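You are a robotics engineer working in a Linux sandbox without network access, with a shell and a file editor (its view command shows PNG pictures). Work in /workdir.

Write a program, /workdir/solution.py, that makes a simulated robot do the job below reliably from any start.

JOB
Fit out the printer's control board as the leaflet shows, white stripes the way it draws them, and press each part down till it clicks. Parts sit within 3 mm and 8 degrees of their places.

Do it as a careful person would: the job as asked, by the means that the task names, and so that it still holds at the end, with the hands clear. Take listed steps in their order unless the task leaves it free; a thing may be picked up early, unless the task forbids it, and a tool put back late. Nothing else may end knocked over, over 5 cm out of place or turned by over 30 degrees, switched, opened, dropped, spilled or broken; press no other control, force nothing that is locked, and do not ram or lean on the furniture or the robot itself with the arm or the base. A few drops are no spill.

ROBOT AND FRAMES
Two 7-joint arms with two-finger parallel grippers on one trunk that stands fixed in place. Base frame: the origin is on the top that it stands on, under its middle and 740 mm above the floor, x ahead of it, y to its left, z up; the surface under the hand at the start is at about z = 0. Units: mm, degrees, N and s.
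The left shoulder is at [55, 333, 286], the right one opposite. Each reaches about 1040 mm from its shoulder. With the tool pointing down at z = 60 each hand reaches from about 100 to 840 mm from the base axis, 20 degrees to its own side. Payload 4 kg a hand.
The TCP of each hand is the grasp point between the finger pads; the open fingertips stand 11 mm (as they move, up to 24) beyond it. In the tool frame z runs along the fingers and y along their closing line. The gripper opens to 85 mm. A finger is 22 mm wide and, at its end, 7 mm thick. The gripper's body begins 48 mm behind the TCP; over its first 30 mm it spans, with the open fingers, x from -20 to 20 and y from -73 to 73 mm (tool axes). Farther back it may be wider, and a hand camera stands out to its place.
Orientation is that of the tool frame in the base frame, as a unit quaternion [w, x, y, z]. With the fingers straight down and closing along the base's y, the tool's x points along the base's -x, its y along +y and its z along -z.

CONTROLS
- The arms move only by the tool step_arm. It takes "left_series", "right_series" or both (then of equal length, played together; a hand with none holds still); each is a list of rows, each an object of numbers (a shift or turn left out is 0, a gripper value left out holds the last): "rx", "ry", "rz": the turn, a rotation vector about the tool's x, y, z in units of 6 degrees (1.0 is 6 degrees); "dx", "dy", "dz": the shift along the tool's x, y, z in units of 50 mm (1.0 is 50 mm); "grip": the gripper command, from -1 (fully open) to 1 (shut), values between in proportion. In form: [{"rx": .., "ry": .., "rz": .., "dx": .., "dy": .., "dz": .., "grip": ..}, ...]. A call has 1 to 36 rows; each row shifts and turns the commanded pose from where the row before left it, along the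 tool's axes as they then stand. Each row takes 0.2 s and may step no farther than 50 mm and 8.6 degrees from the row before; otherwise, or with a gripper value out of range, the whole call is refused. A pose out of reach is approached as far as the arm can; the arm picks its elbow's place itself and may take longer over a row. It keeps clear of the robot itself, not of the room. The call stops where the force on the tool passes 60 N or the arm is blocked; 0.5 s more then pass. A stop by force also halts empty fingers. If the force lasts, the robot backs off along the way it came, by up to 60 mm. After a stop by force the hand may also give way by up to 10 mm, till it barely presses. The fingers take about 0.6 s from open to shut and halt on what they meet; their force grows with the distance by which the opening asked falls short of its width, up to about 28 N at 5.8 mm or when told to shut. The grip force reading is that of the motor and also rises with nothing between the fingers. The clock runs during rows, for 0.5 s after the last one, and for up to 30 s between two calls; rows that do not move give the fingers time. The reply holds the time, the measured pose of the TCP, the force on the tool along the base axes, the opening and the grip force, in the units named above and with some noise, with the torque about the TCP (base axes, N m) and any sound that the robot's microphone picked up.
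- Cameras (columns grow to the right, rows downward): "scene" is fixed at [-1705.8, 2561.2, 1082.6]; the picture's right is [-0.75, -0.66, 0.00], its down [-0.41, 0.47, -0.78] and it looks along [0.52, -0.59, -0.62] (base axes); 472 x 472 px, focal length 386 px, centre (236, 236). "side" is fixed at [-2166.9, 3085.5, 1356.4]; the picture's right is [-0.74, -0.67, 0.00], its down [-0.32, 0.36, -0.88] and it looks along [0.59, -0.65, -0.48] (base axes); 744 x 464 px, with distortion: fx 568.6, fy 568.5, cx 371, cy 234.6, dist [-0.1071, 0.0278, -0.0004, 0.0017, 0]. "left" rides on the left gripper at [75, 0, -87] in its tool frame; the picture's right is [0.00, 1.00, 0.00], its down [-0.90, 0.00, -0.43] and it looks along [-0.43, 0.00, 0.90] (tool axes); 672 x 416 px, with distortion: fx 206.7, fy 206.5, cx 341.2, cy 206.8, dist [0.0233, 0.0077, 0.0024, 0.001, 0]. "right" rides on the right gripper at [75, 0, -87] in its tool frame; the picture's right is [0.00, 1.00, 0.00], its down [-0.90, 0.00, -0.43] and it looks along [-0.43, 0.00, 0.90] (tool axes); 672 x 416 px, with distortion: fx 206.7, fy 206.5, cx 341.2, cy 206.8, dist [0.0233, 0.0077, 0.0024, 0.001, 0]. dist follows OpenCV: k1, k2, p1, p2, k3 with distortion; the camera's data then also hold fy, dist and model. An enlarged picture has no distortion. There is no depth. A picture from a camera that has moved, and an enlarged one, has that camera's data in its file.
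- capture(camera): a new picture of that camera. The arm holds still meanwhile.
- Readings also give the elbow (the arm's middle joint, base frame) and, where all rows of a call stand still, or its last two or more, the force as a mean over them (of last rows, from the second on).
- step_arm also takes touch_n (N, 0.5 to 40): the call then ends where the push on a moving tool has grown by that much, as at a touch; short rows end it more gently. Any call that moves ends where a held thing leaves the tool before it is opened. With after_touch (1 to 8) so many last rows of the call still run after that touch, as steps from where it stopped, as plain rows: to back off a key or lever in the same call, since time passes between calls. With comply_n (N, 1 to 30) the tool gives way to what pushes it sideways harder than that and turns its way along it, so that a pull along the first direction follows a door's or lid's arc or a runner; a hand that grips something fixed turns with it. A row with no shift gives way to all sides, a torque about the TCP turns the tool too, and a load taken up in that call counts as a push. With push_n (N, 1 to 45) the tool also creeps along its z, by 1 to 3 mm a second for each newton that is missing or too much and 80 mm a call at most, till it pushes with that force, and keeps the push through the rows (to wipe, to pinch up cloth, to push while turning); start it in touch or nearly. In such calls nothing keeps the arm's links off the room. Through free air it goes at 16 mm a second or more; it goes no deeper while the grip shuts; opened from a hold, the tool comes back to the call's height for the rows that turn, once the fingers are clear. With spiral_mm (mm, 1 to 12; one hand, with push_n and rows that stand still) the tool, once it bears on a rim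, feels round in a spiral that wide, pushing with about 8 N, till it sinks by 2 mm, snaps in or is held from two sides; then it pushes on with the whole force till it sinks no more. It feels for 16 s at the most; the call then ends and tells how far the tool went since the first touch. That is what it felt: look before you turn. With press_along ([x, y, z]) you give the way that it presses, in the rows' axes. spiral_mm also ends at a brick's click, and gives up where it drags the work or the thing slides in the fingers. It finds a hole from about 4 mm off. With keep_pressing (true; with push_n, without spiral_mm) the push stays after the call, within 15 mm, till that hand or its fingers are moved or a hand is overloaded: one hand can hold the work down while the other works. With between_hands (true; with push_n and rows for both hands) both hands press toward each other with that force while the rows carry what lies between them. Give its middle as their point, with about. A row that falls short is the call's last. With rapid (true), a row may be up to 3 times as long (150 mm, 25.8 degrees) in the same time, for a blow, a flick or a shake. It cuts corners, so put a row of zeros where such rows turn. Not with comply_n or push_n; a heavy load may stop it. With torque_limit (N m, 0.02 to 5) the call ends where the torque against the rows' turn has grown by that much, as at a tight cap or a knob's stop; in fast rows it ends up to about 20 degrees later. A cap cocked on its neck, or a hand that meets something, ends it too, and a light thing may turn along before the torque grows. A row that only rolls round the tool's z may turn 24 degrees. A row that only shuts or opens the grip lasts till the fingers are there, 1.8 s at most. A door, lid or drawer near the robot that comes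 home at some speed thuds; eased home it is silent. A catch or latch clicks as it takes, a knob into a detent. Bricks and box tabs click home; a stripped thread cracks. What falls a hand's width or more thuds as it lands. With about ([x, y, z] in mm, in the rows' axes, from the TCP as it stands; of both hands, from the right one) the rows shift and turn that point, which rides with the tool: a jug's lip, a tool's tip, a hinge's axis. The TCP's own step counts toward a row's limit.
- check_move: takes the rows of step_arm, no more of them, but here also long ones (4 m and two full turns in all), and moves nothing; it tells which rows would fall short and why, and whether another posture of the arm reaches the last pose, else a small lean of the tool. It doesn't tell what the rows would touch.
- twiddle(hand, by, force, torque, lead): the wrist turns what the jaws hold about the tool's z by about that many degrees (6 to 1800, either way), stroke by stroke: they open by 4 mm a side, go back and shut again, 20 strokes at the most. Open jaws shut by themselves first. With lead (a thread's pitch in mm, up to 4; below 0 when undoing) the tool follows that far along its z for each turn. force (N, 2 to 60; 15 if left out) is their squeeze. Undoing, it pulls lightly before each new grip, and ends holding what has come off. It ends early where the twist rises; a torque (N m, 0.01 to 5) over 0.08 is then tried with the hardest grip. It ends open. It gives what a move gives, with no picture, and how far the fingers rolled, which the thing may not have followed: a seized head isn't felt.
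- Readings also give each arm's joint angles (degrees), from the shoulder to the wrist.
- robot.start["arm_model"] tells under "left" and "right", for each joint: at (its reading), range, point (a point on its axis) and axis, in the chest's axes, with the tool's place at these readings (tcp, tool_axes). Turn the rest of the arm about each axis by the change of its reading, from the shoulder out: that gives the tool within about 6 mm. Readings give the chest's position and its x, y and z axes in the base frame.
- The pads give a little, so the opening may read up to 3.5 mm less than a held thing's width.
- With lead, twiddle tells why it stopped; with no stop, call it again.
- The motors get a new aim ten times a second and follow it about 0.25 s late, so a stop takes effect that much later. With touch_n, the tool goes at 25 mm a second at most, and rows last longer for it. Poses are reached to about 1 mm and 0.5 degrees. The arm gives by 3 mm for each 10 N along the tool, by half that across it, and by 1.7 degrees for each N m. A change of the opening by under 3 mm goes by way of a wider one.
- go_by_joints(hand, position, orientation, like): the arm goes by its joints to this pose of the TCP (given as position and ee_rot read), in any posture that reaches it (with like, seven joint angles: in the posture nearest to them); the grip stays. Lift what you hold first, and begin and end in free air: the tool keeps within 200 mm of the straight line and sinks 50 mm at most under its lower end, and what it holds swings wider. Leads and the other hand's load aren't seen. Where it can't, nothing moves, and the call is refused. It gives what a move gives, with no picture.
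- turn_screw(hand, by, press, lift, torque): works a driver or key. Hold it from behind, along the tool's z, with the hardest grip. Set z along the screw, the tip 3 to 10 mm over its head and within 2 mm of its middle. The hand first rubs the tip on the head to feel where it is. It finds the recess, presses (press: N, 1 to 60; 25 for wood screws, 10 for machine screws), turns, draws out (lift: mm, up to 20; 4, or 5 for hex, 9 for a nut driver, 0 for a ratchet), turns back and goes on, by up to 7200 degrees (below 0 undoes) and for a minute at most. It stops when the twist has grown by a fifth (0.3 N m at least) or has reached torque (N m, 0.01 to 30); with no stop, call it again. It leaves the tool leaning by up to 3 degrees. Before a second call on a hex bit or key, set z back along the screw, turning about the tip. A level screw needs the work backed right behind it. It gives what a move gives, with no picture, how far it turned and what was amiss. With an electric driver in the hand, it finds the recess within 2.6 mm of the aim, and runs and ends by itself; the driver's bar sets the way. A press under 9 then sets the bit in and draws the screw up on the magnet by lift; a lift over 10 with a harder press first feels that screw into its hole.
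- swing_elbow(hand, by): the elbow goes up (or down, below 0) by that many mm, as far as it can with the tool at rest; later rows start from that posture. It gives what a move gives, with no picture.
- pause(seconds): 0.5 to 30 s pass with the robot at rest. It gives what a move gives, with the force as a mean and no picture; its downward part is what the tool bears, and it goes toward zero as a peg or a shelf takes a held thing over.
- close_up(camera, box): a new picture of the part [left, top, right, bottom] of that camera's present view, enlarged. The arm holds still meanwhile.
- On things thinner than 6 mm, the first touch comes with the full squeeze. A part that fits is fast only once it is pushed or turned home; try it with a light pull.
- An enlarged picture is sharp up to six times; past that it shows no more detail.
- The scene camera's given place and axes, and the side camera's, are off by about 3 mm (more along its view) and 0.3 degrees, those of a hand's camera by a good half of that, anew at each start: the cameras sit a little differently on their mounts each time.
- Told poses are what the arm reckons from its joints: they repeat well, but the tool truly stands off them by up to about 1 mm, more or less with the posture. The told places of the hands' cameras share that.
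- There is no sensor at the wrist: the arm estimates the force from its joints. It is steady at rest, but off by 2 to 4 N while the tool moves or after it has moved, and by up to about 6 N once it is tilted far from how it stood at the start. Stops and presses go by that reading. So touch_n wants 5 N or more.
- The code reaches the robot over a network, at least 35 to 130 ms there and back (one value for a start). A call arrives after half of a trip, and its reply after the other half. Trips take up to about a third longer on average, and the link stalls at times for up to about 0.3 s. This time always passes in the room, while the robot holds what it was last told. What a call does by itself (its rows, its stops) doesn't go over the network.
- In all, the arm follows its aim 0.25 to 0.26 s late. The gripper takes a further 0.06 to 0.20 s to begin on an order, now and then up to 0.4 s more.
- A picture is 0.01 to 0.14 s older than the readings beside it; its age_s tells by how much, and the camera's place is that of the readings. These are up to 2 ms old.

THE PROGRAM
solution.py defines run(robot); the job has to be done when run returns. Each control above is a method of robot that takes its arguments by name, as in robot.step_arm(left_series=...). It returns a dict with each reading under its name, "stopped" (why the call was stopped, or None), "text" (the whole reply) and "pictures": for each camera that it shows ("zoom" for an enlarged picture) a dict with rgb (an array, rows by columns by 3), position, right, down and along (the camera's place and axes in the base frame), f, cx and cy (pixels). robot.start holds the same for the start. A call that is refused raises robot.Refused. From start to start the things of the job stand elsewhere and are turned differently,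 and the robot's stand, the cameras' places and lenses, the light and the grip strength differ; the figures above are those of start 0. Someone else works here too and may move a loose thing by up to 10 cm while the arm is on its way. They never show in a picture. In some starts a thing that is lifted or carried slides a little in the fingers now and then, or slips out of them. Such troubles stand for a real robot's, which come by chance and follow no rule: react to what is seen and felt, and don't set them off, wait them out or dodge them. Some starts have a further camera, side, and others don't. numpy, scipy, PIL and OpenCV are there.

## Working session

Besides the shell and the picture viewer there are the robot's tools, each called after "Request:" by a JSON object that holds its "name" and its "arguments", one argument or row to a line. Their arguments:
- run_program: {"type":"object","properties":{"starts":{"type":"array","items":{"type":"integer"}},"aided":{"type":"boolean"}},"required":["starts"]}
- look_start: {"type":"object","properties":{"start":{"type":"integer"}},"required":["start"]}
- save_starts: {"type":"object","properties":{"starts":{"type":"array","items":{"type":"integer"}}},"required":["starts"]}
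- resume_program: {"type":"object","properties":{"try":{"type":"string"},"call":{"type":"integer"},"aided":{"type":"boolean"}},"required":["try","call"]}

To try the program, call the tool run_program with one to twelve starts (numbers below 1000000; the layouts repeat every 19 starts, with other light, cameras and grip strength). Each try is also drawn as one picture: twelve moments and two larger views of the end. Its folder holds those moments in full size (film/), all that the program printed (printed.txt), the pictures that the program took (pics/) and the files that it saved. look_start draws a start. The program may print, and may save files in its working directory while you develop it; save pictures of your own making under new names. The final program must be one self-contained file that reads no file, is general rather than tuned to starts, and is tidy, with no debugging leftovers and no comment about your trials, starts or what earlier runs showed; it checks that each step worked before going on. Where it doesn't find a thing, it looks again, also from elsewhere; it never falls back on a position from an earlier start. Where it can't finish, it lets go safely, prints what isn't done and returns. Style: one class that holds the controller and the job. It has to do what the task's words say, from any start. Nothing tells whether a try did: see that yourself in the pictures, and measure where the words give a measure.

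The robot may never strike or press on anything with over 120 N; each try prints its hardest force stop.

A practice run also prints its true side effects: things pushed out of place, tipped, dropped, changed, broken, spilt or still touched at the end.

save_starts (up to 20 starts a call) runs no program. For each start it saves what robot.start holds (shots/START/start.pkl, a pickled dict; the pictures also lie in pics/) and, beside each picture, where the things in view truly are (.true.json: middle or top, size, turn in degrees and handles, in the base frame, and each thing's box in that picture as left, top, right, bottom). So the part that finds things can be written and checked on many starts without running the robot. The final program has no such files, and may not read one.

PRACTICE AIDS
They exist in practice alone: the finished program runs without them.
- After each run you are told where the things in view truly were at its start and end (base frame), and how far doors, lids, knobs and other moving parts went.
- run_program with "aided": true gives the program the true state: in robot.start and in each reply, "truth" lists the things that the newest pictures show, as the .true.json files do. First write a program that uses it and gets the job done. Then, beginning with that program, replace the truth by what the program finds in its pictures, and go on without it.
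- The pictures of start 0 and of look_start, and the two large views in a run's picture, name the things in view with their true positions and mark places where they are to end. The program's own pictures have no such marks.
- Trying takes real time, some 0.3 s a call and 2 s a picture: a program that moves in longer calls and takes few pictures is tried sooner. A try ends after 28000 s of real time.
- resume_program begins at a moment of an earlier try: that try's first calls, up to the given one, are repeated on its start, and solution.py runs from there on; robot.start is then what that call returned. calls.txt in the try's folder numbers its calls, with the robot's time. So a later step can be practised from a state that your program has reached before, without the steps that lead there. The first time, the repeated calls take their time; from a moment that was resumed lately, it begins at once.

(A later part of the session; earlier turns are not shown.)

```bash
cd /workdir; cat src/q_hands.py
```

```text
    # -------------------------------------------------------------- checking from close by

    def view_of(self, hand, part, frame):
        """A close picture of where a part should be."""
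        looks = part.kind.looks
        return self.explain(self.look_at(hand, carry(frame, looks.middle + (looks.size + 14) * (CORNERS - 0.5))), [part])

    def sight(self, hand, part, frame, reach=2.5):
        """Fits the pose of a part that lies within reach of a pose to a new picture. Gives the pose and how firm the fit is."""
        kind, view = part.kind, self.view_of(hand, part, frame)
        occluders, answers = view.occluders + self.scenery(), []

        def answer(start, flat):
            if flat and apart(start, laid_flat(kind, start))[1] > 12:
                return
            start = self.settle(kind, laid_flat(kind, start), view.pose[:3, 3], 4) if flat else start
            result = refine([view], kind.looks, start, (2, 2, 0.3, 0.2, 0.2, 5) if flat else (2, 2, 2, 5, 5, 5),
                            np.geomspace(reach, 0.4, 5), occluders)[0]
            answers.append(Record(frame=result if flat else self.settle(kind, result, view.pose[:3, 3], 5, True), flat=flat,
                                  firm=firmness(view, kind.looks, result, occluders),
                                  colours=paint_match(view, kind.looks, result, part.colour)[0]))

        answer(frame, True)
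        if not answers or answers[0].firm < 0.8:
            answer(frame, False)
            answer(answers[-1].frame, True)
        best = max(answers, key=lambda one: one.firm + 0.12 * one.flat)
        stripe = stripe_turn(view, kind, best.frame)
        if stripe is not None and apart(stripe, pose())[1] > 1:
            answer(best.frame @ stripe, best.flat)
            best = answers[-1]
        best.stripe_seen = stripe is not None
        return best

    def look_again(self, part):
        """Forgets where a part lay, and looks for it at that place."""
        self.lost_at, part.last, part.frame = carry(part.frame, part.kind.looks.middle), part.frame, None
        self.examine(self.lost_at, [part])

    def still_held(self, hand):
        """Tells whether the fingers still hold something, and takes the part for lost if they don't."""
        load = self.held[hand]
        if load and self.gap(hand) < 0.3 * load.gap:
            x, y, _ = carry(self.tool(hand) @ load.hold, load.part.kind.looks.middle)
            self.lost_at = self.places[abs(PLAN_Y - y).argmin(), abs(PLAN_X - x).argmin()]
            self.held[hand], self.dropped = None, True
        return self.held[hand] is not None

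    def check_hold(self, hand):
        """Sees how the held part sits in the fingers. Tells whether it is the part and the hold that were reckoned with."""
        if not self.still_held(hand):
            return False
        load = self.held[hand]
        part, kind, before = load.part, load.part.kind, load.hold
        view = self.view_of(hand, part, self.tool(hand) @ before)
        hold, load.firm = fit_in_fingers(view, kind, part.colour, load.taken)
        load.known = load.firm > 0.4
        if not load.known:
            return False
        shown = max((other for other in self.parts if other.kind is kind and not other.fitted),
                    key=lambda other: own_colour(view, kind.looks, view.tool @ hold, other.colour) + 0.25 * (other is part))
        if shown is not part:
            part.frame, shown.frame, load.part = shown.frame, None, shown
        stripe = stripe_turn(view, kind, view.tool @ hold)
        load.hold, load.stripe_seen = (hold, load.stripe_seen) if stripe is None else (hold @ stripe, True)
        if apart(load.taken, load.hold)[0] > 1 or apart(load.taken, load.hold)[1] > 1:
            load.taken = load.hold
        distance, turned = apart(before, load.hold)
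        return shown is part and distance < 4 and turned < 8

    def check_board(self, hand, point, size):
        """Fits the board's pose to a picture of the patch round a point. Tells whether the board is still there."""
        fitted = [part for part in self.parts if part.fitted]
        view = self.explain(self.look_at(hand, point + size * (CORNERS - 0.5) * (1, 1, 0)), fitted)
        frame, support = refine([view], self.board_model(), self.board, (2, 2, 0.5, 0.1, 0.1, 0.7), (3, 2, 1.5, 1, 0.6), view.occluders)
        if support > 0.4:
            self.place_board(pose(frame[:3, 3], aligning(frame[:3, 2], Z) @ frame[:3, :3]))
        return support > 0.4

    def find_board(self, hand):
        """Looks for the board from higher up, after it has been moved."""
        for _ in range(2):
            self.slide(hand, self.backed_off(self.aim[hand], 70))
            column, row = project(self.camera(hand, self.tool(hand)), self.board[:3, 3]).clip((210, 130), (462, 286))
            view = self.explain(self.zoom(hand, (column - 210, row - 130, column + 210, row + 130)))
            frame = self.find_flat([view], self.board_model())
            if frame is not None:
                self.place_board(frame)
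                return True
        return False

    # -------------------------------------------------------------- picking up and setting down

    def pick(self, part):
        """Takes a part up in a hold that leads on to its seat."""
        move = self.plan(part, self.reach_costs(part, part.frame), part.frame[:3, 3])
        if move is None:
            if part.stuck:
                self.nudge(part)
            part.stuck += 1
            self.look_again(part)
            return
        hand, grasp, width = move.hand, part.kind.grasps.tools[move.grasp], part.kind.grasps.widths[move.grasp]
        planned, hover = part.frame, self.backed_off(part.frame @ grasp, HOVER)
        self.use(hand)
        self.set_gap(hand, width + PLAY)
        if not self.travel(hand, hover):
            self.shun(part, hand, grasp)
            return
        stripe_seen = False
        for distance, pace, reach in ((18, 10, 2.5), (0, 3, 1.2)):
            seen = self.sight(hand, part, part.frame, reach)
            stripe_seen |= seen.stripe_seen
            gone = seen.firm < (0.4 if seen.colours > 0.3 else 0.58)
            part.frame = part.frame if gone else seen.frame
            off, turned = apart(planned, part.frame)
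            if gone or off > 4 or turned > 8:
                self.slide(hand, hover)
                if gone:
                    self.look_again(part)
                return
            target = self.backed_off(part.frame @ grasp, distance)
            above = lowest(target, fingertip_corners(width)) - lowest(part.frame, part.kind.solid.corners)
            if not self.slide(hand, shifted(target, -(above + 0.7) * (above < 1.2) * Z), pace, touch_n=8):
                break
        if apart(part.frame @ grasp, self.tool(hand))[0] < 3 and self.take(hand, part, grasp, width, stripe_seen):
            return
        self.slide(hand, self.backed_off(self.aim[hand], HOVER), 10)
        self.shun(part, hand, grasp)
        self.look_again(part)

    def take(self, hand, part, grasp, width, stripe_seen):
        """Shuts the fingers on a part and lifts it. Tells whether they met it."""
        self.set_gap(hand, 0)
        if not -4.5 < self.gap(hand) - width < 2.5:
            self.set_gap(hand, width + PLAY)
            return False
        hold = squeezed(inverse(self.tool(hand)) @ part.frame, carry(grasp, (0, 0, fingertip(width) - 5)))
        self.held[hand] = Record(part=part, hold=hold, taken=hold, width=width, gap=self.gap(hand), origin=part.frame,
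                                 known=True, firm=1.0, stripe_seen=stripe_seen, misses=0)
        part.frame, part.merit = None, 1.0
        if self.slide(hand, shifted(self.aim[hand], 8 * Z), 4):
            self.slide(hand, self.backed_off(self.aim[hand], HOVER - 8), 10)
        self.check_hold(hand)
        return True

    def let_go(self, hand):
        """Takes the push off a part that has been set down, opens the fingers and draws them out."""
        load, here = self.held[hand], self.tool(hand)
        load.part.frame = here @ load.hold
        self.slide(hand, shifted(here, (self.aim[hand][:3, 3] - here[:3, 3]).clip(-0.8, 0.8)), 2)
        self.set_gap(hand, load.width + PLAY)
        self.held[hand] = None
        self.slide(hand, self.backed_off(self.aim[hand], 12), 4)
        self.slide(hand, self.backed_off(self.aim[hand], HOVER - 12), 12)

    def set_down(self, hand, frame):
        """Sets the held part down on the bench at a pose, and sees how it has come to rest."""
        load = self.held[hand]
        part, known = load.part, load.known
        if not self.travel(hand, self.backed_off(frame @ inverse(load.hold), HOVER)):
            self.shun(part, hand, inverse(load.hold))
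            load.misses += 1
            return
        if known and not self.check_hold(hand):
            return
        target = frame @ inverse(load.hold)
        if self.slide(hand, shifted(target, (6 if known else 25) * Z), 10):
            self.slide(hand, shifted(target, -(1.5 if known else 15) * Z), 1.5, touch_n=6)
        if self.still_held(hand):
            self.let_go(hand)
            seen = self.sight(hand, part, frame)
            part.frame, part.staged = seen.frame, part.staged + 1
            if seen.firm < 0.6 or not known:
                self.look_again(part)

    def put_aside(self, hand):
        """Sets the held part down at a free place, lying as it lay before."""
        load = self.held[hand]
        rest = laid_flat(load.part.kind, load.origin)
        places = [shifted(rest, spot - (*rest[:2, 3], lowest(rest, load.part.kind.solid.corners)))
                  for spot in self.free_spots(load.part, self.tool(hand)[:3, 3])[:6]] + [load.origin]
        self.set_down(hand, places[load.misses % len(places)])

    # -------------------------------------------------------------- fitting

    def deliver(self, hand):
        """Brings the held part to its seat or, where this hold doesn't serve, to the bench."""
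        load, here = self.held[hand], self.tool(hand)[:3, 3]
        part, tools, held = load.part, load.part.kind.grasps.tools, inverse(load.hold)
        unlike = np.linalg.norm(tools[:, :3, 3] - held[:3, 3], axis=1) + 25 * np.linalg.norm(tools[:, :3, :3] - held[:3, :3], axis=(1, 2))
        unlike -= unlike.min()
        first = np.where(np.outer([one == hand for one in HANDS], unlike < 2), unlike, np.inf)
        move = self.plan(part, first, here, seat=load.misses < 2) if load.known and load.misses < 5 else None
        if move is None:
            self.put_aside(hand)
        elif move.stage is not None:
            self.set_down(hand, move.stage)
        else:
            self.insert(hand, move.turned)

    def insert(self, hand, turned):
        """Lines the held part up over its seat by sight, presses it down till it clicks, and lets it go."""
        load = self.held[hand]
        part, entry = load.part, load.part.kind.entry

        def over_seat(height):
            return shifted(self.board @ part.seat @ turned @ inverse(load.hold), height * Z)

        hover = self.backed_off(over_seat(entry + 6), HOVER - 10)
        if not self.travel(hand, hover):
            load.misses += 1
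            return
        if not self.check_board(hand, self.board[:3, 3] + PCB_TOP * Z, 200):
            load.misses += not self.find_board(hand)
            return
        if not self.check_hold(hand):
            return
        ready = (load.stripe_seen and self.slide(hand, over_seat(entry + 5), 10, touch_n=10) and self.check_hold(hand)
                 and self.check_board(hand, carry(self.board, part.seat[:3, 3]), 110 + 0.5 * part.kind.body.size[0])
                 and self.slide(hand, over_seat(entry + 2), 2))
        clicked = ready and self.press_in(hand, over_seat(0), entry)
        if not self.still_held(hand):
            return
        x, y, height = (self.tool(hand) - over_seat(0))[:3, 3]
        if clicked or ready and height < entry - 1.5 and math.hypot(x, y) < 2.5:
            self.let_go(hand)
            part.turned = turned
            self.check_seat(hand, part, clicked)
        else:
            load.misses += 1
            if self.slide(hand, shifted(self.tool(hand), max(1, entry + 5 - height) * Z), 4):
                self.slide(hand, hover)

    def press_in(self, hand, seated, entry):
        """Presses the held part down, and feels round for the way in if it doesn't go. Tells whether it clicked."""
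        self.sounds.clear()
        for depth in (entry - 7, min(entry - 11, -4), -8):
            if not self.slide(hand, shifted(seated, depth * Z), 2) or 'snap' in self.sounds or self.force(hand)[2] > 14:
                break
        if 'snap' not in self.sounds and self.still_held(hand):
            self.slide(hand, self.tool(hand), 4)
            self.state = self.heed(self.robot.step_arm(
                **{hand + '_series': [{'dz': 0.0}] * 3}, push_n=22, spiral_mm=2.5, press_along=(-self.tool(hand)[2, :3]).tolist()))
            self.aim[hand] = self.tool(hand)
        return self.sounds[-1:] == ['snap']

    # -------------------------------------------------------------- working with the fingertips

    def bring_tips(self, tools, gaps, costs):
        """Brings the fingers to near the best of some tool poses. Gives the hand and that pose, or None twice."""
        some, obstacles, choices = np.flatnonzero(np.isfinite(costs)), self.obstacles(), []
        for hand in HANDS if len(some) else ():
            total = costs[some] + self.arm_costs(hand, tools[some], obstacles) + (hand != self.working)
            choices += [(cost + apart(tools[k], self.tool(hand))[1] / 180, hand, k) for k, cost in zip(some, total) if np.isfinite(cost)]
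        for _, hand, k in sorted(choices)[:3]:
            self.use(hand)
            self.set_gap(hand, gaps[k])
            if self.travel(hand, self.backed_off(tools[k], HOVER - 10)):
                self.slide(hand, self.backed_off(tools[k], 10), 10, touch_n=10)
                return hand, tools[k]
        return None, None

    def tips_away(self, hand):
        self.slide(hand, self.backed_off(self.tool(hand), 10), 4)
        self.slide(hand, self.backed_off(self.aim[hand], HOVER - 10))

    def pushers(self, part, heading, length):
        """Tool poses at which a fingertip stands just behind a part to push it along a heading, with openings and costs."""
        axes, heights = turn(Z, heading), carry(part.frame, part.kind.solid.corners)[:, 2]
        middle, way = carry(part.frame, part.kind.body.middle) * (1, 1, 0), axes[:, 0]
        steps, found = np.arange(0, part.kind.solid.size.max() / 2 + 30), []
        for gap, sides in ((0, (-7, 7)), (60, (30, 37)), (60, (-30, -37))):
            tip, tools, costs = np.array([(x * PAD_WIDTH / 2, y, fingertip(gap)) for x in (-1, 1) for y in sides]), [], []
            for yaw, ahead, aside, high, offset in itertools.product(range(0, 360, 90), *[(-30, 0, 30)] * 2, (0, 1), range(-8, 9, 4)):
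                rotation = axes @ turn(Y, ahead) @ turn(X, aside) @ turn(Z, yaw) @ DOWN
                corners = tip @ rotation.T
                foot = corners[corners[:, 2] < corners[:, 2].min() + 0.1].mean(0)
                height = heights.max() - 3 if high else heights.min() + 1.8
                tools.append(pose(middle + offset * axes[:, 1] + height * Z - foot, rotation))
                costs.append(high + abs(offset) / 4 + abs(aside) / 20 + (yaw % 180 == 0) * (0.5 + gap / 100))
            clear = np.array([clearance(self.hand_bodies(pose(-step * way) @ tools, gap), solids(part.kind.solid, part.frame, 0.0), 3.0)
                              for step in steps]) > 2.2
            found += [(shifted(tool, -steps[first] * way), gap, cost) for tool, first, cost in zip(tools, clear.argmax(0), costs) if first]
        tools, gaps, costs = (np.array(column) for column in zip(*found))
        costs += self.finger_costs(tools, gaps, self.obstacles(), 0)
        for some in np.linspace(0, length + 2, 4)[1:]:
            costs += self.finger_costs(pose(some * way) @ tools, gaps, self.obstacles(without=[part]), 0) / 3
        return tools, gaps, costs

    def nudge(self, part):
        """Pushes a part that the fingers can't get round to a freer place."""
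        solid, obstacles, choices = part.kind.solid, self.obstacles(without=[part]), []
        rest = laid_flat(part.kind, part.frame)
        rest[2, 3] += lowest(part.frame, solid.corners) - lowest(rest, solid.corners)
        for heading in range(0, 360, 30):
            shifts = np.array([pose(step * turn(Z, heading)[:, 0]) for step in range(0, 31, 3)])
            room = clearance(solids(solid, shifts @ shifted(part.frame, 2.5 * Z), 0.0), obstacles)
            free = np.argmin(np.append(room >= min(0, room[0] - 0.3), False)) - 1
            for k in {min(free, 5), free} - {0, 1}:
                cost = (self.reach_costs(part, shifts[k] @ rest) + part.kind.grasps.costs).min()
                choices.append((min(cost, 20) - 0.2 * k + 0.3 * part.stuck * self.random.normal(), heading, 3 * k))
        for _, heading, length in sorted(choices):
            (hand, tool), way = self.bring_tips(*self.pushers(part, heading, length)), turn(Z, heading)[:, 0]
            if hand:
                if self.slide(hand, tool, 3, touch_n=8):
                    self.slide(hand, shifted(tool, (length + 2) * way), 3, touch_n=10)
                    part.frame = shifted(part.frame, ((self.tool(hand) - tool)[:3, 3] @ way - 2) * way)
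                    self.slide(hand, shifted(self.aim[hand], -2 * way), 3)
                self.tips_away(hand)
                self.set_gap(hand, 40)
                return

    def press_home(self, part):
        """Presses a part that stands in its seat down with the shut fingertips. Tells whether it clicked."""
        top = carry(part.frame, part.kind.solid.high[:, 2].max() * Z)
        axes = [self.board[:3, :3] @ turn(Z, yaw) @ DOWN @ turn(Y, lean) for yaw in range(0, 360, 30) for lean in range(-45, 46, 15)]
        tools = np.array([pose(top - rotation @ (-np.sign(rotation[2, 0].round(3)) * PAD_WIDTH / 2, 0, fingertip(0)), rotation)
                          for rotation in axes])
        shut = np.zeros(len(tools))
        hand, tool = self.bring_tips(tools, shut, 4 * self.finger_costs(pose(-4 * Z) @ tools, shut, self.obstacles(without=[part]), 0))
        if hand is None:
            return False
        self.sounds.clear()
        self.slide(hand, shifted(tool, 3 * Z), 3)
        for depth in (7, 11, 15, 19):
            if not self.slide(hand, shifted(tool, -depth * Z), 2) or 'snap' in self.sounds or self.force(hand)[2] > 30:
                break
        self.tips_away(hand)
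        return self.sounds[-1:] == ['snap']

    def check_seat(self, hand, part, clicked):
        """Sees whether a part that has been let go sits in its place, and presses it home if it hasn't just clicked."""
        seat, looks = self.board @ part.seat @ part.turned, part.kind.looks
        clicked, before, part.fitted = clicked and self.sounds[-1:] != ['pop'], part.fitted, False
        view = self.view_of(hand, part, seat)
        occluders = view.occluders + self.scenery()
        frames = [refine([view], looks, shifted(seat, height * Z), (1, 1, 1, 2, 2, 2), (1.5, 1, 0.6, 0.4), occluders)[0]
                  for height in (0, 2, 4)[:1 if clicked else 3]]
        part.frame = max(frames, key=lambda frame: firmness(view, looks, frame, occluders))
        offset, firm = part.frame[:3, 3] - seat[:3, 3], firmness(view, looks, part.frame, occluders)
        in_place = np.linalg.norm(offset[:2]) < 2 and apart(seat, part.frame)[1] < 7 and firm > (0.25 if clicked else 0.5)
        if in_place and (clicked or self.press_home(part) or before):
            part.fitted, part.frame = True, seat
        elif firm < 0.5:
            self.look_again(part)
```

```bash
cd /workdir; cat src/r_job.py; cat dev/z_run.py
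```

```text
    # -------------------------------------------------------------- the job

    def fit(self, part):
        """Gets one part into its seat, whatever state it is found in. Tells whether that worked."""
        surveys = self.surveys
        for _ in range(50):
            if part.fitted or part.stuck > 10 or self.surveys > surveys + 3 and part.frame is None and not self.held[self.working]:
                break
            if self.still_held(self.working):
                self.deliver(self.working)
            elif part.frame is None or self.board is None:
                self.find(part)
            else:
                self.pick(part)
        return part.fitted

    def find(self, part):
        """Looks for a part where it was dropped, and else over the whole bench."""
        dropped, self.dropped = self.dropped, False
        if dropped:
            self.set_gap(self.working, 40)
        if not (dropped and self.examine(self.lost_at, [part])):
            self.survey()

    def review(self):
        """After something was heard to come loose: looks at each fitted part that isn't covered, and presses it down again."""
        self.loosened = False
        for part in [part for part in self.parts if part.fitted]:
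            point = carry(part.frame, part.kind.solid.high[:, 2].max() * Z)
            covered = any(cast(other.kind.solid, carry(inverse(other.frame), point), Z[None])[0][0] < 60
                          for other in self.parts if other.fitted and other is not part)
            hand = None if covered else self.go_and_see(point, [], 70 + part.kind.looks.size.max())
            if hand and self.check_board(hand, point, 200):
                self.check_seat(hand, part, False)

    def work(self):
        """Takes the leaflet's steps in their order, as far as they succeed."""
        for hand in HANDS:
            x, y, _ = self.tool(hand)[:3, 3]
            self.slide(hand, pose((min(x, 420), y, 360), DOWN), 40)
        self.survey()
        for _ in range(2 * len(self.parts)):
            waiting = [part for part in self.parts if not part.fitted]
            if not waiting or not self.fit(waiting[0]):
                break
            if self.loosened:
                self.review()

    def clear_up(self):
        """Puts down what is still held, and takes both hands out of the way."""
        for hand in HANDS:
            for _ in range(5):
                if self.still_held(hand):
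                    self.put_aside(hand)
        for hand in HANDS:
            self.park(hand)


def run(robot):
    fitter = BoardFitter(robot)
    for stage in (fitter.work, fitter.clear_up):
        try:
            stage()
        except Exception as trouble:
            print(f'Had to break off: {trouble!r}')
    left = [part.name for part in fitter.parts if not part.fitted]
    print('Not fitted: ' + ', '.join(left) + '.' if left else 'All parts are fitted and have clicked.')
```

```bash
cd /workdir; cat src/b_models.py src/e_paint.py src/f_match.py
```

```text
# ------------------------------------------------------------------ the things of the job
# A part's frame has its origin in the middle of the face that it sits on, z up, and is turned like
# the board's frame when the part is fitted: x to the right and y to the back, as on the leaflet.

PCB_TOP, SOCKET_TOP, PIN_LENGTH = 21.6, 30.6, 6.0


def module(width, length, pins, pitch, row):
    """What motor drivers and the processor share: header, circuit board, stripe and pins."""
    return [box('black', width, length, 0, 4.4), box('own', width, length, 4.4, 6),
            box('white', width - 0.1, 4.35, 6, 6.1, y=length / 2 - 2.2)] + [
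        box('brass', 1, 1.7, -PIN_LENGTH, 0, x, (k - (pins - 1) / 2) * pitch, radius=-1)
        for x in (-row, row) for k in range(pins)]


def blades(width, places):
    return [box('brass', 1, width, -PIN_LENGTH + 0.7, 0, x, y) for x, y in places] + [
        box('brass', 0.6, width - 1, -PIN_LENGTH, -PIN_LENGTH + 0.7, x, y, radius=-1) for x, y in places]


def kind(looks, body, extras=(), handles=(), turns=1, entry=PIN_LENGTH):
    """A kind of part.

    looks: what a camera sees; body: where fingers hold it to fit it; extras: what else is in their way;
    handles: other boxes, each with an axis, by which they may move it; turns: its symmetry; entry: how deep it goes in.
    """
    return Record(looks=model(looks), body=model([body]), solid=model([body, *extras]), handles=handles,
                  turns=[pose(rotation=turn(Z, 360 * k / turns)) for k in range(turns)], entry=entry)


FINS = (-5.55, -1.85, 1.85, 5.55)
BRIDGE_LEGS = [box('own', 14, 35, 0, 33, x) for x in (-72, 72)]
KINDS = {
    'motor driver': kind(
        module(19, 25, 8, 2.75, 6.35) + [box('black', 8, 8, 6, 6.6, y=-2), box('black', 6.8, 6.8, 6.6, 8, y=-2, radius=-1)],
        box('', 19, 25, 0, 6), [box('', 8, 8, 6, 8, y=-2), box('', 13.7, 21, -PIN_LENGTH, 0)]),
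    'heat sink': kind(
        [box('own', 13, 13, 0, 4)] + [box('own', 1.9, 1.9, 4, 13, x, y) for x in FINS for y in FINS],
        box('', 13, 13, 0, 13), [], [(box('', 13, 13, 0, 13), 2)], turns=4, entry=2.0),
    'processor module': kind(
        module(22, 42, 14, 2.75, 7.7) + [box('own', 14, 17, 6, 8.3, y=-0.5), box('steel', 14, 17, 8.3, 8.6, y=-0.5)],
        box('', 22, 42, 0, 6), [box('', 14, 17, 6, 8.6, y=-0.5), box('', 16.4, 38, -PIN_LENGTH, 0)]),
    'relay': kind(
        [box('own', 19, 22, 0, 18, radius=0.7)] + blades(5.2, [(x, y) for x in (-5, 5) for y in (-4.4, 4.4)]),
        box('', 19, 22, 0, 18), [box('', 11, 14, -PIN_LENGTH, 0)], [(box('', 6, 8, -PIN_LENGTH, 18), 2)], turns=2),
    'fuse': kind(
        [box('own', 5.3, 19, 0, 12.5, radius=0.6), box('own or white', 5.4, 9, 3, 9.5, radius=-1)]
        + blades(5.5, [(0, -4.55), (0, 4.55)]),
        box('', 5.3, 19, 0, 12.5), [box('', 1, 14.6, -PIN_LENGTH, 0)], [(box('', 3, 14, -PIN_LENGTH, 12.5), 2)], turns=2),
    'terminal plug': kind(
        [box('own', 16, 16, 0, 17, radius=0.7), box('white', 14.2, 3.3, 17, 17.2, y=-5.7)]
        + [box('black', 4.7, 0.2, 5, 11.1, x, -8) for x in (-3.8, 3.8)]
        + [box('steel', 4.2, 4.2, 17, 17.2, x, 1, radius=-1) for x in (-3.8, 3.8)]
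        + blades(6, [(-3.75, 0), (3.75, 0)]),
        box('', 16, 16, 0, 17), [box('', 8.5, 6, -PIN_LENGTH, 0)], [(box('', 8.5, 6, -PIN_LENGTH, 17), 2)]),
    'fan bridge': kind(
        [box('own', 162, 44, 33, 37), box('black', 40, 40, 37, 47)] + BRIDGE_LEGS,
        box('', 162, 44, 33, 37), [box('', 40, 40, 37, 47), *BRIDGE_LEGS], [(leg, 0) for leg in BRIDGE_LEGS], turns=2, entry=19.5),
}

DRIVER_PLACES = {'purple': -48, 'green': -16, 'red': 16, 'orange': 48}

# The leaflet's steps in their order: colour, kind and seat on the board of each part.
STEPS = [
    [(colour, 'motor driver', (x, 30, SOCKET_TOP)) for colour, x in DRIVER_PLACES.items()],
    [(colour, 'heat sink', (x, 28, SOCKET_TOP + 6)) for colour, x in DRIVER_PLACES.items()],
    [('blue', 'processor module', (0, -27, SOCKET_TOP))],
    [('yellow', 'relay', (36, -27, SOCKET_TOP))],
    [('red', 'fuse', (-62, -27, SOCKET_TOP)), ('blue', 'fuse', (-34, -27, SOCKET_TOP))],
    [('grey', 'terminal plug', (70, -9, SOCKET_TOP)), ('green', 'terminal plug', (70, -42, SOCKET_TOP))],
    [('pale', 'fan bridge', (0, 30, PCB_TOP))],
]

SOCKETS = [box('black', width, depth, PCB_TOP, SOCKET_TOP, x, y) for width, depth, x, y in (
    *((19, 25, x, 30) for x in DRIVER_PLACES.values()), (7, 20, -62, -27), (7, 20, -34, -27),
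    (22, 42, 0, -27), (19, 22, 36, -27), (16, 16, 70, -9), (16, 16, 70, -42))]
PCB = box('lacquer or glare', 176, 120, PCB_TOP - 1.6, PCB_TOP)
BOARD = model([box('plate', 200, 144, 0, 13, radius=-1), PCB, *SOCKETS, box('black', 8, 8, PCB_TOP, 33, -76, -5, radius=-1),
               *(box('brass', 6, 6, PCB_TOP, 41, x, 30, radius=-1) for x in (-73, 73))])
LETTERING = model([box('', width, 4.5, PCB_TOP, PCB_TOP, x, y) for width, x, y in (
    (88, 0, 54), (124, 0, 12.5), (15, -62, -42), (15, -34, -42), (14, 0, -53), (23, 36, -43), (20, 70, -22), (15, 70, -55),
    *((6, x, y) for x in (-82, 82) for y in (-54, 54)))])


def tray(holders):
    return model([box('tray', 160, 230, 0, 4, radius=-1), *(box('tray', 160, 4, 4, 14, 0, y) for y in (-113, 113)),
                  *(box('tray', 4, 230, 4, 14, x) for x in (-78, 78)),
                  *(box('black', width, depth, 4, 13, x, y) for width, depth, x, y in holders)])


TRAYS = [tray((19, 25, x, y) for x in (-28, 20) for y in (-30, 22)),
         tray([(19, 22, 18, 22), (22, 42, -36, 2), (16, 16, 50, -20), (16, 16, 50, -66), (7, 20, -36, -61), (7, 20, 8, -61)])]


# ------------------------------------------------------------------ colours
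# Tones are hue, saturation and brightness, balanced so that the bench and the lightest things keep their colours.

BENCH_COLOUR, LIGHT_COLOUR = np.array([0.762, 0.895, 1.0]), np.array([1.6, 1.555, 1.43])
ANY_HUE = (-180, 360)
PAINTS = {
    'bench': ((192, 217), (0.15, 0.32), (0.3, 1.35)),
    'blue': ((205, 232), (0.34, 2), (0.3, 9)),
    'green': ((110, 170), (0.2, 2), (0.15, 9)),
    'red': ((-15, 11), (0.25, 2), (0.2, 9)),
    'orange': ((12, 33), (0.38, 2), (0.2, 9)),
    'yellow': ((35, 60), (0.42, 2), (0.4, 9)),
    'purple': ((245, 295), (0.2, 2), (0.15, 9)),
    'brass': ((28, 62), (0.08, 0.6), (0.45, 9)),
    'tray': ((20, 65), (0.055, 0.28), (0.6, 9)),
    'black': (ANY_HUE, (-1, 0.2), (-1, 0.58)),
    'grey': (ANY_HUE, (-1, 0.11), (0.45, 1.35)),
    'pale': (ANY_HUE, (-1, 0.11), (0.7, 1.8)),
    'steel': (ANY_HUE, (-1, 0.14), (0.45, 9)),
    'plate': (ANY_HUE, (-1, 0.14), (0.45, 9)),
    'lacquer': ((65, 180), (0.07, 2), (0.1, 9)),
    'glare': (ANY_HUE, (-1, 0.24), (0.7, 9)),
    'white': (ANY_HUE, (-1, 0.16), (1.15, 9)),
}


def anchor_colours(views):
    """The commonest bluish colour in some pictures, and that of their lightest things."""
    logs = np.log(np.vstack([view.rgb[::8, ::8].reshape(-1, 3) for view in views]) + 6.0)
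    tints, blueness = logs - logs.mean(1, keepdims=True), logs[:, 2] - logs[:, 0]
    colour = np.median(logs[blueness > np.percentile(blueness, 80)], 0)
    for _ in range(5):
        alike = (np.linalg.norm(tints - colour + colour.mean(), axis=1) < 0.06) & (abs(logs.mean(1) - colour.mean()) < 0.4)
        colour = np.median(logs[alike], 0)
    lightest = logs[np.argsort(logs.mean(1))[int(0.95 * len(logs)):]]
    return np.exp(colour), np.exp(np.median(lightest, 0))


def tones_of(view, anchors):
    bench, light = anchors
    colours = cv2.GaussianBlur(np.float32(view.rgb), (0, 0), 0.7) + 6
    gains = np.log(BENCH_COLOUR / bench), np.log(LIGHT_COLOUR / light)
    lightness = np.clip((colours.mean(2, keepdims=True) - bench.mean()) / (light.mean() - bench.mean()), 0, 1)
    balanced = (colours * np.exp(gains[0] + lightness * (gains[1] - gains[0]))).astype(np.float32)
    tones = cv2.cvtColor(balanced, cv2.COLOR_RGB2HSV)
    tones[..., 0] = (tones[..., 0] + 35) % 360 - 35
    return tones


def share(tones, paint):
    """How well each pixel's tone suits a paint, from 0 to 1."""
    if ' or ' in paint:
        return np.maximum.reduce([share(tones, one) for one in paint.split(' or ')])
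    result = 1.0
    for k, ((low, high), softness) in enumerate(zip(PAINTS[paint], (10, 0.06, 0.2))):
        result = result * np.clip(np.minimum(tones[..., k] - low, high - tones[..., k]) / softness + 0.5, 0, 1)
    return result


def paint_of(name, colour):
    return name.replace('own', colour)


def silhouette(view, shape, frame, margin, boxes=None):
    """The pixels that a model's boxes, grown by a margin, cover."""
    mask = np.zeros(view.rgb.shape[:2], np.uint8)
    grown = carry(frame, shape.corners.reshape(-1, 8, 3) + margin * (2 * CORNERS - 1))
    for corners in grown if boxes is None else grown[boxes]:
        depth = (corners - view.pose[:3, 3]) @ view.pose[:3, 2] - 20
        ahead, behind = np.nonzero(np.outer(depth > 0, depth <= 0))
        cuts = corners[ahead] + (corners[behind] - corners[ahead]) * (depth[ahead] / (depth[ahead] - depth[behind]))[:, None]
        if depth.max() > 0:
            outline = project(view, np.vstack([corners[depth > 0], cuts]))
            cv2.fillConvexPoly(mask, cv2.convexHull(outline.astype(np.int32)), 1)
    return mask.view(bool)


def bare_board(view, frame):
    """For the paints of the board, how well each pixel suits it: the plate doesn't show through the circuit board,
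    and what is lighter than that is round about, but for its lettering, lies on it."""
    top = silhouette(view, model([PCB]), frame, -0.7)
    bare = top & ~silhouette(view, model(SOCKETS), frame, 1.0) & (share(view.tones, PCB[0]) > 0.5)
    if bare.sum() < 100:
        return {}
    shades, pixel = np.log(view.tones[..., 2] + 0.05), pixel_size(view, carry(frame, PCB_TOP * Z))
    filled = np.clip(np.where(bare, shades, np.median(shades[bare])) * 50 + 150, 0, 255).astype(np.uint8)
    around = cv2.medianBlur(cv2.resize(filled, None, fx=pixel / 2, fy=pixel / 2, interpolation=cv2.INTER_NEAREST), 25)
    lighter = shades - (cv2.resize(around, shades.shape[::-1]) - 150.0) / 50
    letters = silhouette(view, LETTERING, frame, 0.8) * (1 - share(view.tones, 'green'))
    return {'plate': ~top, PCB[0]: np.maximum(np.clip(2.5 - top * lighter / 0.14, 0, 1), letters).astype(np.float32)}


# ------------------------------------------------------------------ the plan of the bench
# A plan is an array with a row for each CELL mm along y and a column for each along x.

CELL = 2.0
PLAN_X, PLAN_Y = np.arange(0, 860, CELL), np.arange(-780, 1100, CELL)


def plan_to_picture(view, height):
    lens = np.array([[view.fx, 0, view.cx], [0, view.fy, view.cy], [0, 0, 1]])
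    return lens @ inverse(view.pose)[:3] @ np.array([[CELL, 0, PLAN_X[0]], [0, CELL, PLAN_Y[0]], [0, 0, height], [0, 0, 1]])


def plan_of(view, image, height):
    """An image of a view laid on the level plane at a height; NaN where it doesn't reach."""
    return cv2.warpPerspective(image.astype(np.float32), plan_to_picture(view, height), (len(PLAN_X), len(PLAN_Y)),
                               flags=cv2.INTER_LINEAR | cv2.WARP_INVERSE_MAP, borderValue=np.nan)


def paint_plan(views, paint, height):
    """How much of a paint the views show, on average, at each place at a height."""
    total, count = 0.0, 1e-3
    for view in views:
        plan = plan_of(view, share(view.tones, paint), height)
        total, count = total + np.nan_to_num(plan), count + np.isfinite(plan)
    return (total / count).astype(np.float32)


def locate(views, shape, colour):
    """Some poses at which a big flat model, with bare bench round it, matches the paints from above, and how well."""
    ring = 8.0
    step = 2 * CELL
    reach = math.ceil((np.hypot(*shape.size[:2]) / 2 + ring) / step)
    line = np.arange(-2 * reach, 2 * reach + 1) * CELL
    spots = np.stack([*np.meshgrid(line, line), np.full((len(line),) * 2, 100.0)], -1)
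    distance, which, _ = cast(shape, spots.reshape(-1, 3), np.tile(-Z, (spots[..., 0].size, 1)))
    paints = np.where(np.isfinite(distance), np.array([paint_of(name, colour) for name in shape.paints])[which], '')
    paints[(paints == '') & (abs(spots[..., :2]) < shape.size[:2] / 2 + ring).all(-1).ravel()] = 'bench'
    layers = []
    for paint in set(paints) - {''}:
        mask = paints == paint
        height = np.median(np.maximum(0, 100 - distance[mask]))
        layers.append((cv2.pyrDown(paint_plan(views, paint, height)), mask.reshape(len(line), -1) / np.float32(mask.sum() ** 0.75)))
    yaws, scores, found = np.arange(0, 360, 5), [], []
    for yaw in yaws:
        rotation = cv2.getRotationMatrix2D((2 * reach, 2 * reach), -int(yaw), 1)
        scores.append(sum(cv2.filter2D(plan, -1, cv2.pyrDown(cv2.warpAffine(kernel, rotation, kernel.shape)),
                                       borderType=cv2.BORDER_CONSTANT) for plan, kernel in layers))
    scores = np.array(scores) * 4 / sum(kernel.sum() for _, kernel in layers)
    while len(found) < 3:
        k, row, column = np.unravel_index(scores.argmax(), scores.shape)
        found.append((pose((PLAN_X[2 * column], PLAN_Y[2 * row], 0), turn(Z, yaws[k])), scores.max()))
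        scores[:, max(0, row - 20):row + 20, max(0, column - 20):column + 20] = 0
    return found


def rectangles(mask):
    """Covers a mask with rectangles: first row, first column, rows and columns of each."""
    left = mask.copy()
    for row, column in np.argwhere(mask):
        if left[row, column]:
            columns = np.argmin(np.append(mask[row, column:], False))
            rows = np.argmin(np.append(mask[row:, column:column + columns].all(1), False))
            left[row:row + rows, column:column + columns] = False
            yield row, column, rows, columns


def opened(mask, size):
    """The parts of a plan's mask that are at least so many mm wide."""
    square = np.ones((int(size / CELL) | 1,) * 2, np.uint8)
    return cv2.morphologyEx(mask.astype(np.uint8), cv2.MORPH_OPEN, square).view(bool)


def boxes_over(heights):
    """Boxes that cover a plan of heights."""
    heights, step = ndimage.maximum_filter(heights, 3)[1::3, 1::3], 3 * CELL
    levels = (0, 14, 24, 40, 60, 85, 110, 140, 170, 200, 235, 275, 360)
    return [box('', columns * step, rows * step, 0, top, PLAN_X[1] + (column + (columns - 1) / 2) * step,
                PLAN_Y[1] + (row + (rows - 1) / 2) * step)
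            for below, top in zip(levels, levels[1:]) if ((heights > below) & (heights <= top)).any()
            for row, column, rows, columns in rectangles(heights > below)]


def big_heights(big, lofty, board):
    """How tall the big things of a plan may be. The one that stands by the board is the leaflet, which leans back.

    lofty is what shows well above the bench: it adds things whose sides mirror the bench.
    """
    patches, count = ndimage.label(big)
    leaflet = np.zeros(big.shape, bool)
    if count and board is not None:
        nearness = 1 / (100 + np.hypot(PLAN_X - board[0, 3], PLAN_Y[:, None] - board[1, 3])) ** 2
        leaflet = patches == 1 + np.argmax(ndimage.sum(nearness, patches, range(1, count + 1)))
    index, others = np.arange(len(PLAN_X)), big & ~leaflet
    depth = CELL * (index - np.maximum.accumulate(np.where(leaflet, 0, index), 1))
    lofty = opened(lofty, 30) & ndimage.maximum_filter(others, (int(260 / CELL), int(30 / CELL)))
    return np.maximum.reduce([np.minimum(2.05 * depth + 5, 275) * leaflet, 140 * ndimage.maximum_filter(others | lofty, 5),
                              360 * ndimage.binary_dilation(opened(others, 100), iterations=15, mask=others)])


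def bench_outline(bare):
    """From the plan of bare bench: the plan of the whole bench top, and the pose of the wall behind it."""
    patches = ndimage.label(opened(bare, 14))[0]
    rows, columns = np.nonzero((patches > 0) & (np.bincount(patches.ravel())[patches] * CELL ** 2 > 12000))
    hull = cv2.convexHull(np.column_stack([columns, rows]).astype(np.int32))[:, 0]
    sides = np.roll(hull, -1, 0) - hull
    far = (sides[:, 1] - 5 * abs(sides[:, 0])).argmax()
    slope = sides[far, 0] / sides[far, 1]
    corner = round(hull[far, 0] - slope * hull[far, 1])
    top = cv2.fillConvexPoly(np.zeros(bare.shape, np.uint8), cv2.convexHull(np.vstack([hull, (corner, 0)]).astype(np.int32)), 1)
    return ndimage.binary_erosion(top, iterations=3), pose((PLAN_X[0] + CELL * corner, PLAN_Y[0], 0), turn(Z, -math.degrees(slope)))


# ------------------------------------------------------------------ telling a part and its pose

PATCH, SPINS = 32, 36


def templates(shape):
    """How a model looks from all round: the axes of each look in its frame, and a mask for each paint."""
    heights = np.linspace(-1, 1, 242)[1:-1]
    around = np.arange(len(heights)) * math.pi * (3 - math.sqrt(5))
    level = np.sqrt(1 - heights ** 2)
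    axes = np.array([aligning(Z, along) for along in np.column_stack([level * np.cos(around), level * np.sin(around), heights])])
    cell = np.linalg.norm(shape.size) / (PATCH - 3)
    line = (np.arange(PATCH) - (PATCH - 1) / 2) * cell
    grid = np.stack([*np.meshgrid(line, line), np.full((PATCH, PATCH), -100)], -1).reshape(-1, 3)
    labels = []
    for look in axes:
        distance, which, _ = cast(shape, shape.middle + grid @ look.T, np.tile(look[:, 2], (len(grid), 1)))
        labels.append(np.where(np.isfinite(distance), np.array(shape.paints)[which], ''))
    return Record(axes=axes, cell=cell, masks={paint: (np.array(labels) == paint).astype(np.float32) for paint in set(shape.paints)})


def evidence(painted, usual):
    """How much more each pixel speaks for a paint than for the background, from -1 to 1.

    usual is how well the background explains each pixel, and NaN where nothing can be told.
    """
    return np.nan_to_num(np.log((painted + 0.1) / (usual + 0.1)) / math.log(11))


def likely_poses(view, point, kind, colour, count):
    """The poses near a point at which a part best explains a view, each with the area (mm2) that speaks for it."""
    looks, room = kind.templates, 6
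    axes = aligning(view.pose[:3, 2], point - view.pose[:3, 3]) @ view.pose[:3, :3]
    side = PATCH + 2 * room
    line = (np.arange(3 * side) - (3 * side - 1) / 2) * looks.cell / 2
    pixels = project(view, point + np.stack(np.meshgrid(line, line), -1) @ axes[:, :2].T)
    tones, usual = sample(view.tones, pixels), np.where(inside(view, pixels), sample(view.usual, pixels), np.nan)
    scores = 0.0
    for paint, masks in looks.masks.items():
        image = cv2.blur(evidence(share(tones, paint_of(paint, colour)), usual).astype(np.float32), (3, 3))
        spun = []
        for spin in range(SPINS):
            linear = 2 * turn(Z, 360 * spin / SPINS)[:2, :2]
            matrix = np.column_stack([linear, (3 * side - 1) / 2 - linear.sum(1) * (side - 1) / 2])
            spun.append(cv2.warpAffine(image, matrix, (side, side), flags=cv2.INTER_LINEAR | cv2.WARP_INVERSE_MAP))
        windows = np.lib.stride_tricks.sliding_window_view(np.array(spun), (PATCH, PATCH), (1, 2))
        scores = scores + windows.reshape(-1, PATCH * PATCH) @ masks.T
    scores = scores.reshape(SPINS, -1, len(looks.axes)) * looks.cell ** 2
    shifts, scores = scores.argmax(1).ravel(), scores.max(1).ravel()
    spins = np.array([axes @ turn(Z, 360 * spin / SPINS) for spin in range(SPINS)])
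    rotations = (spins[:, None] @ looks.axes.transpose(0, 2, 1)).reshape(-1, 3, 3)
    ranks, found = scores + 0.05 * abs(scores.max()) * (abs(rotations[:, 2]).max(1) > 0.985), []
    while len(found) < count:
        best = ranks.argmax()
        row, column = divmod(shifts[best], 2 * room + 1)
        middle = point + spins[best // len(looks.axes)] @ (column - room, row - room, 0) * looks.cell
        found.append((pose(middle - rotations[best] @ kind.looks.middle, rotations[best]), scores[best]))
        for same in kind.turns:
            ranks[np.einsum('nij,ij->n', rotations, rotations[best] @ same[:3, :3]) > 2.75] = -np.inf
    return found


def paint_match(view, shape, frame, colour, unexplained=0.0):
    """How well a view bears out a model at a pose: by its paints (-1 to 1), and by the shades of its faces (0 to 1).

    unexplained is the area (mm2) of the blob that the model should account for.
    """
    outline = project(view, carry(frame, shape.corners))
    grid = np.stack(np.meshgrid(*np.linspace(outline.min(0), outline.max(0), 60).T), -1)
    rays = rays_through(view, grid).reshape(-1, 3) @ frame[:3, :3]
    distance, which, face = cast(shape, carry(inverse(frame), view.pose[:3, 3]), rays)
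    tones, usual = sample(view.tones, grid).reshape(-1, 3), sample(view.usual, grid).ravel()
    seen = np.isfinite(distance + usual) & inside(view, grid).ravel()
    if seen.sum() < 20:
        return 0.0, 0.0
    tones, usual, which, face = tones[seen], usual[seen], which[seen], face[seen]
    paints, index = np.unique(shape.paints, return_inverse=True)
    speaking = sum(evidence(share(tones[index[which] == k], paint_of(paint, colour)), usual[index[which] == k]).sum()
                   for k, paint in enumerate(paints))
    cell = np.ptp(outline, axis=0).prod() * (pixel_size(view, carry(frame, shape.middle)) / 59) ** 2
    possible = max(evidence(1.0, usual).sum(), unexplained / cell, 0.3 * len(usual))
    tops = np.unique(shape.high[:, 2], return_inverse=True)[1]
    groups = np.unique((tops[which] * len(paints) + index[which]) * 6 + face, return_inverse=True)[1]
    shades = np.log(tones[:, 2] + 0.1)
    means = np.bincount(groups, shades) / np.bincount(groups)
    return max(-1.0, speaking / possible), means[groups].var() / (shades.var() + 0.003)


def own_colour(view, shape, frame, colour):
    """How well a colour suits the faces of a model that bear the part's own, from 0 to 1; 0 where few of them show."""
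    outline = project(view, carry(frame, shape.corners))
    grid = np.stack(np.meshgrid(*np.linspace(outline.min(0), outline.max(0), 60).T), -1)
    distance, which, _ = cast(shape, carry(inverse(frame), view.pose[:3, 3]), rays_through(view, grid).reshape(-1, 3) @ frame[:3, :3])
    own = np.isfinite(distance) & (np.array(shape.paints)[which] == 'own')
    return float(share(sample(view.tones, grid).reshape(-1, 3)[own], colour).mean()) if own.sum() > 400 else 0.0


def blob_near(view, point):
    """The pixels of what the background doesn't explain at a point, thin lines left out."""
    pixel = pixel_size(view, point)
    disc = cv2.getStructuringElement(cv2.MORPH_ELLIPSE, (int(2.2 / pixel) | 1,) * 2)
    mask = cv2.morphologyEx(((view.usual < 0.5) & view.ground).astype(np.uint8), cv2.MORPH_OPEN, disc)
    patches = ndimage.label(cv2.morphologyEx(mask, cv2.MORPH_CLOSE, disc))[0]
    rows, columns = np.nonzero(patches)
    nearness = np.exp(-np.square((np.column_stack([columns, rows]) - project(view, point)) * pixel / 12).sum(1))
    weights = np.bincount(patches[rows, columns], nearness, minlength=1) * pixel ** 2
    return (patches == weights.argmax()) & (weights.max() > 3)


def laid_flat(kind, frame):
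    """The nearest pose at which a face of a part's body is level."""
    up = abs(frame[2, :3]).argmax()
    rotation = aligning(frame[:3, up] * np.sign(frame[2, up]), Z) @ frame[:3, :3]
    return pose(carry(frame, kind.body.middle) - rotation @ kind.body.middle, rotation)


def look_alikes(kind, frame):
    """The poses at which a part's body has about the same outline as at this one."""
    body, rotations = kind.body, []
    for other in Rotation.create_group('O').as_matrix():
        fresh = not any(np.allclose(other, known @ same[:3, :3]) for known in rotations for same in kind.turns)
        if fresh and np.allclose(abs(other) @ body.size, body.size, rtol=0.2):
            rotations.append(other)
    return [frame @ pose(body.middle - rotation @ body.middle, rotation) for rotation in rotations]


def stripe_turn(view, kind, frame):
    """The turn about its z that puts a part's stripe, if it has one, where a view shows it; None where that isn't plain."""
    if 'white' not in kind.looks.paints:
        return pose()
    if angle(frame[:3, 2], view.pose[:3, 3] - frame[:3, 3]) > 75:
        return None
    stripe = kind.looks.paints.index('white')
    low, high = kind.looks.low[stripe], kind.looks.high[stripe]
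    edge, outward = min(low[1], high[1], key=abs), np.sign(low[1])
    spots = np.array([[(x, edge + outward * y, high[2]) for x in np.linspace(0.8 * low[0], 0.8 * high[0], 15)]
                      for y in (1.2, 0.7, -0.7, -1.2)])
    turns = [pose(rotation=turn(Z, yaw)) for yaw in range(0, 360, 90 if np.ptp(kind.body.size[:2]) < 1 else 180)]
    shades = np.log([sample(view.rgb, project(view, carry(frame @ one, spots))).min(-1) + 6 for one in turns])
    contrasts = np.median(shades[:, :2].mean(1) - shades[:, 2:].mean(1), 1)
    second, best = np.sort(contrasts)[-2:]
    return turns[contrasts.argmax()] if best > max(0.18, second + 0.1) else None


def squeezed(hold, grip):
    """How a part that lay at a pose in the tool's frame sits once the pads have shut round a point of it."""
    across = abs(hold[1, :3]).argmax()
    rotation = aligning(hold[:3, across] * np.sign(hold[1, across]), Y) @ hold[:3, :3]
    return pose(carry(hold, grip) * (1, 0, 1) - rotation @ grip, rotation)


def fit_in_fingers(view, kind, colour, hold):
    """A held part's pose in the tool's frame, and how firm that fit is. hold is where it was; it may have slid since."""
    back, middle = inverse(view.tool), carry(hold, kind.body.middle)
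    local = Record(**{**vars(view), 'pose': back @ view.pose})
    occluders = [(shape, back @ frame) for shape, frame in view.occluders]
    across = unit(np.cross(Y, middle - local.pose[:3, 3]))

    def fitted(shift, lean, freedom, reaches):
        start = pose(middle + shift * across, turn(Y, lean)) @ shifted(hold, -middle)
        frame = refine([local], kind.looks, start, freedom, reaches, occluders)[0]
        firm = firmness(local, kind.looks, frame, occluders, ways=[90], unseen=0.5)
        change = 0.03 * np.linalg.norm(carry(frame, kind.body.middle) - middle) + 0.008 * apart(hold, frame)[1]
        shades = paint_match(view, kind.looks, view.tool @ frame, colour)[1]
        return Record(frame=frame, firm=firm, rank=firm + 0.4 * shades - change)

    answers = [fitted(0, 0, (0.3, 0.3, 0.3, 0.4, 0.4, 0.4), (0.8, 0.6, 0.4))]
    answers[0].rank += 0.1
    if answers[0].firm < 0.8:
        answers += [fitted(shift, lean, (0.8, 0.3, 0.8, 0.5, 3, 0.5), (1.2, 0.8, 0.5, 0.4))
                    for shift in (0, -1.2, 1.2, -2.5, 2.5, -4.5, 4.5, -6.5, 6.5) for lean in (0, -8, 8, -16, 16, -26, 26)]
    best = max(answers, key=lambda one: one.rank)
    return best.frame, best.firm
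```

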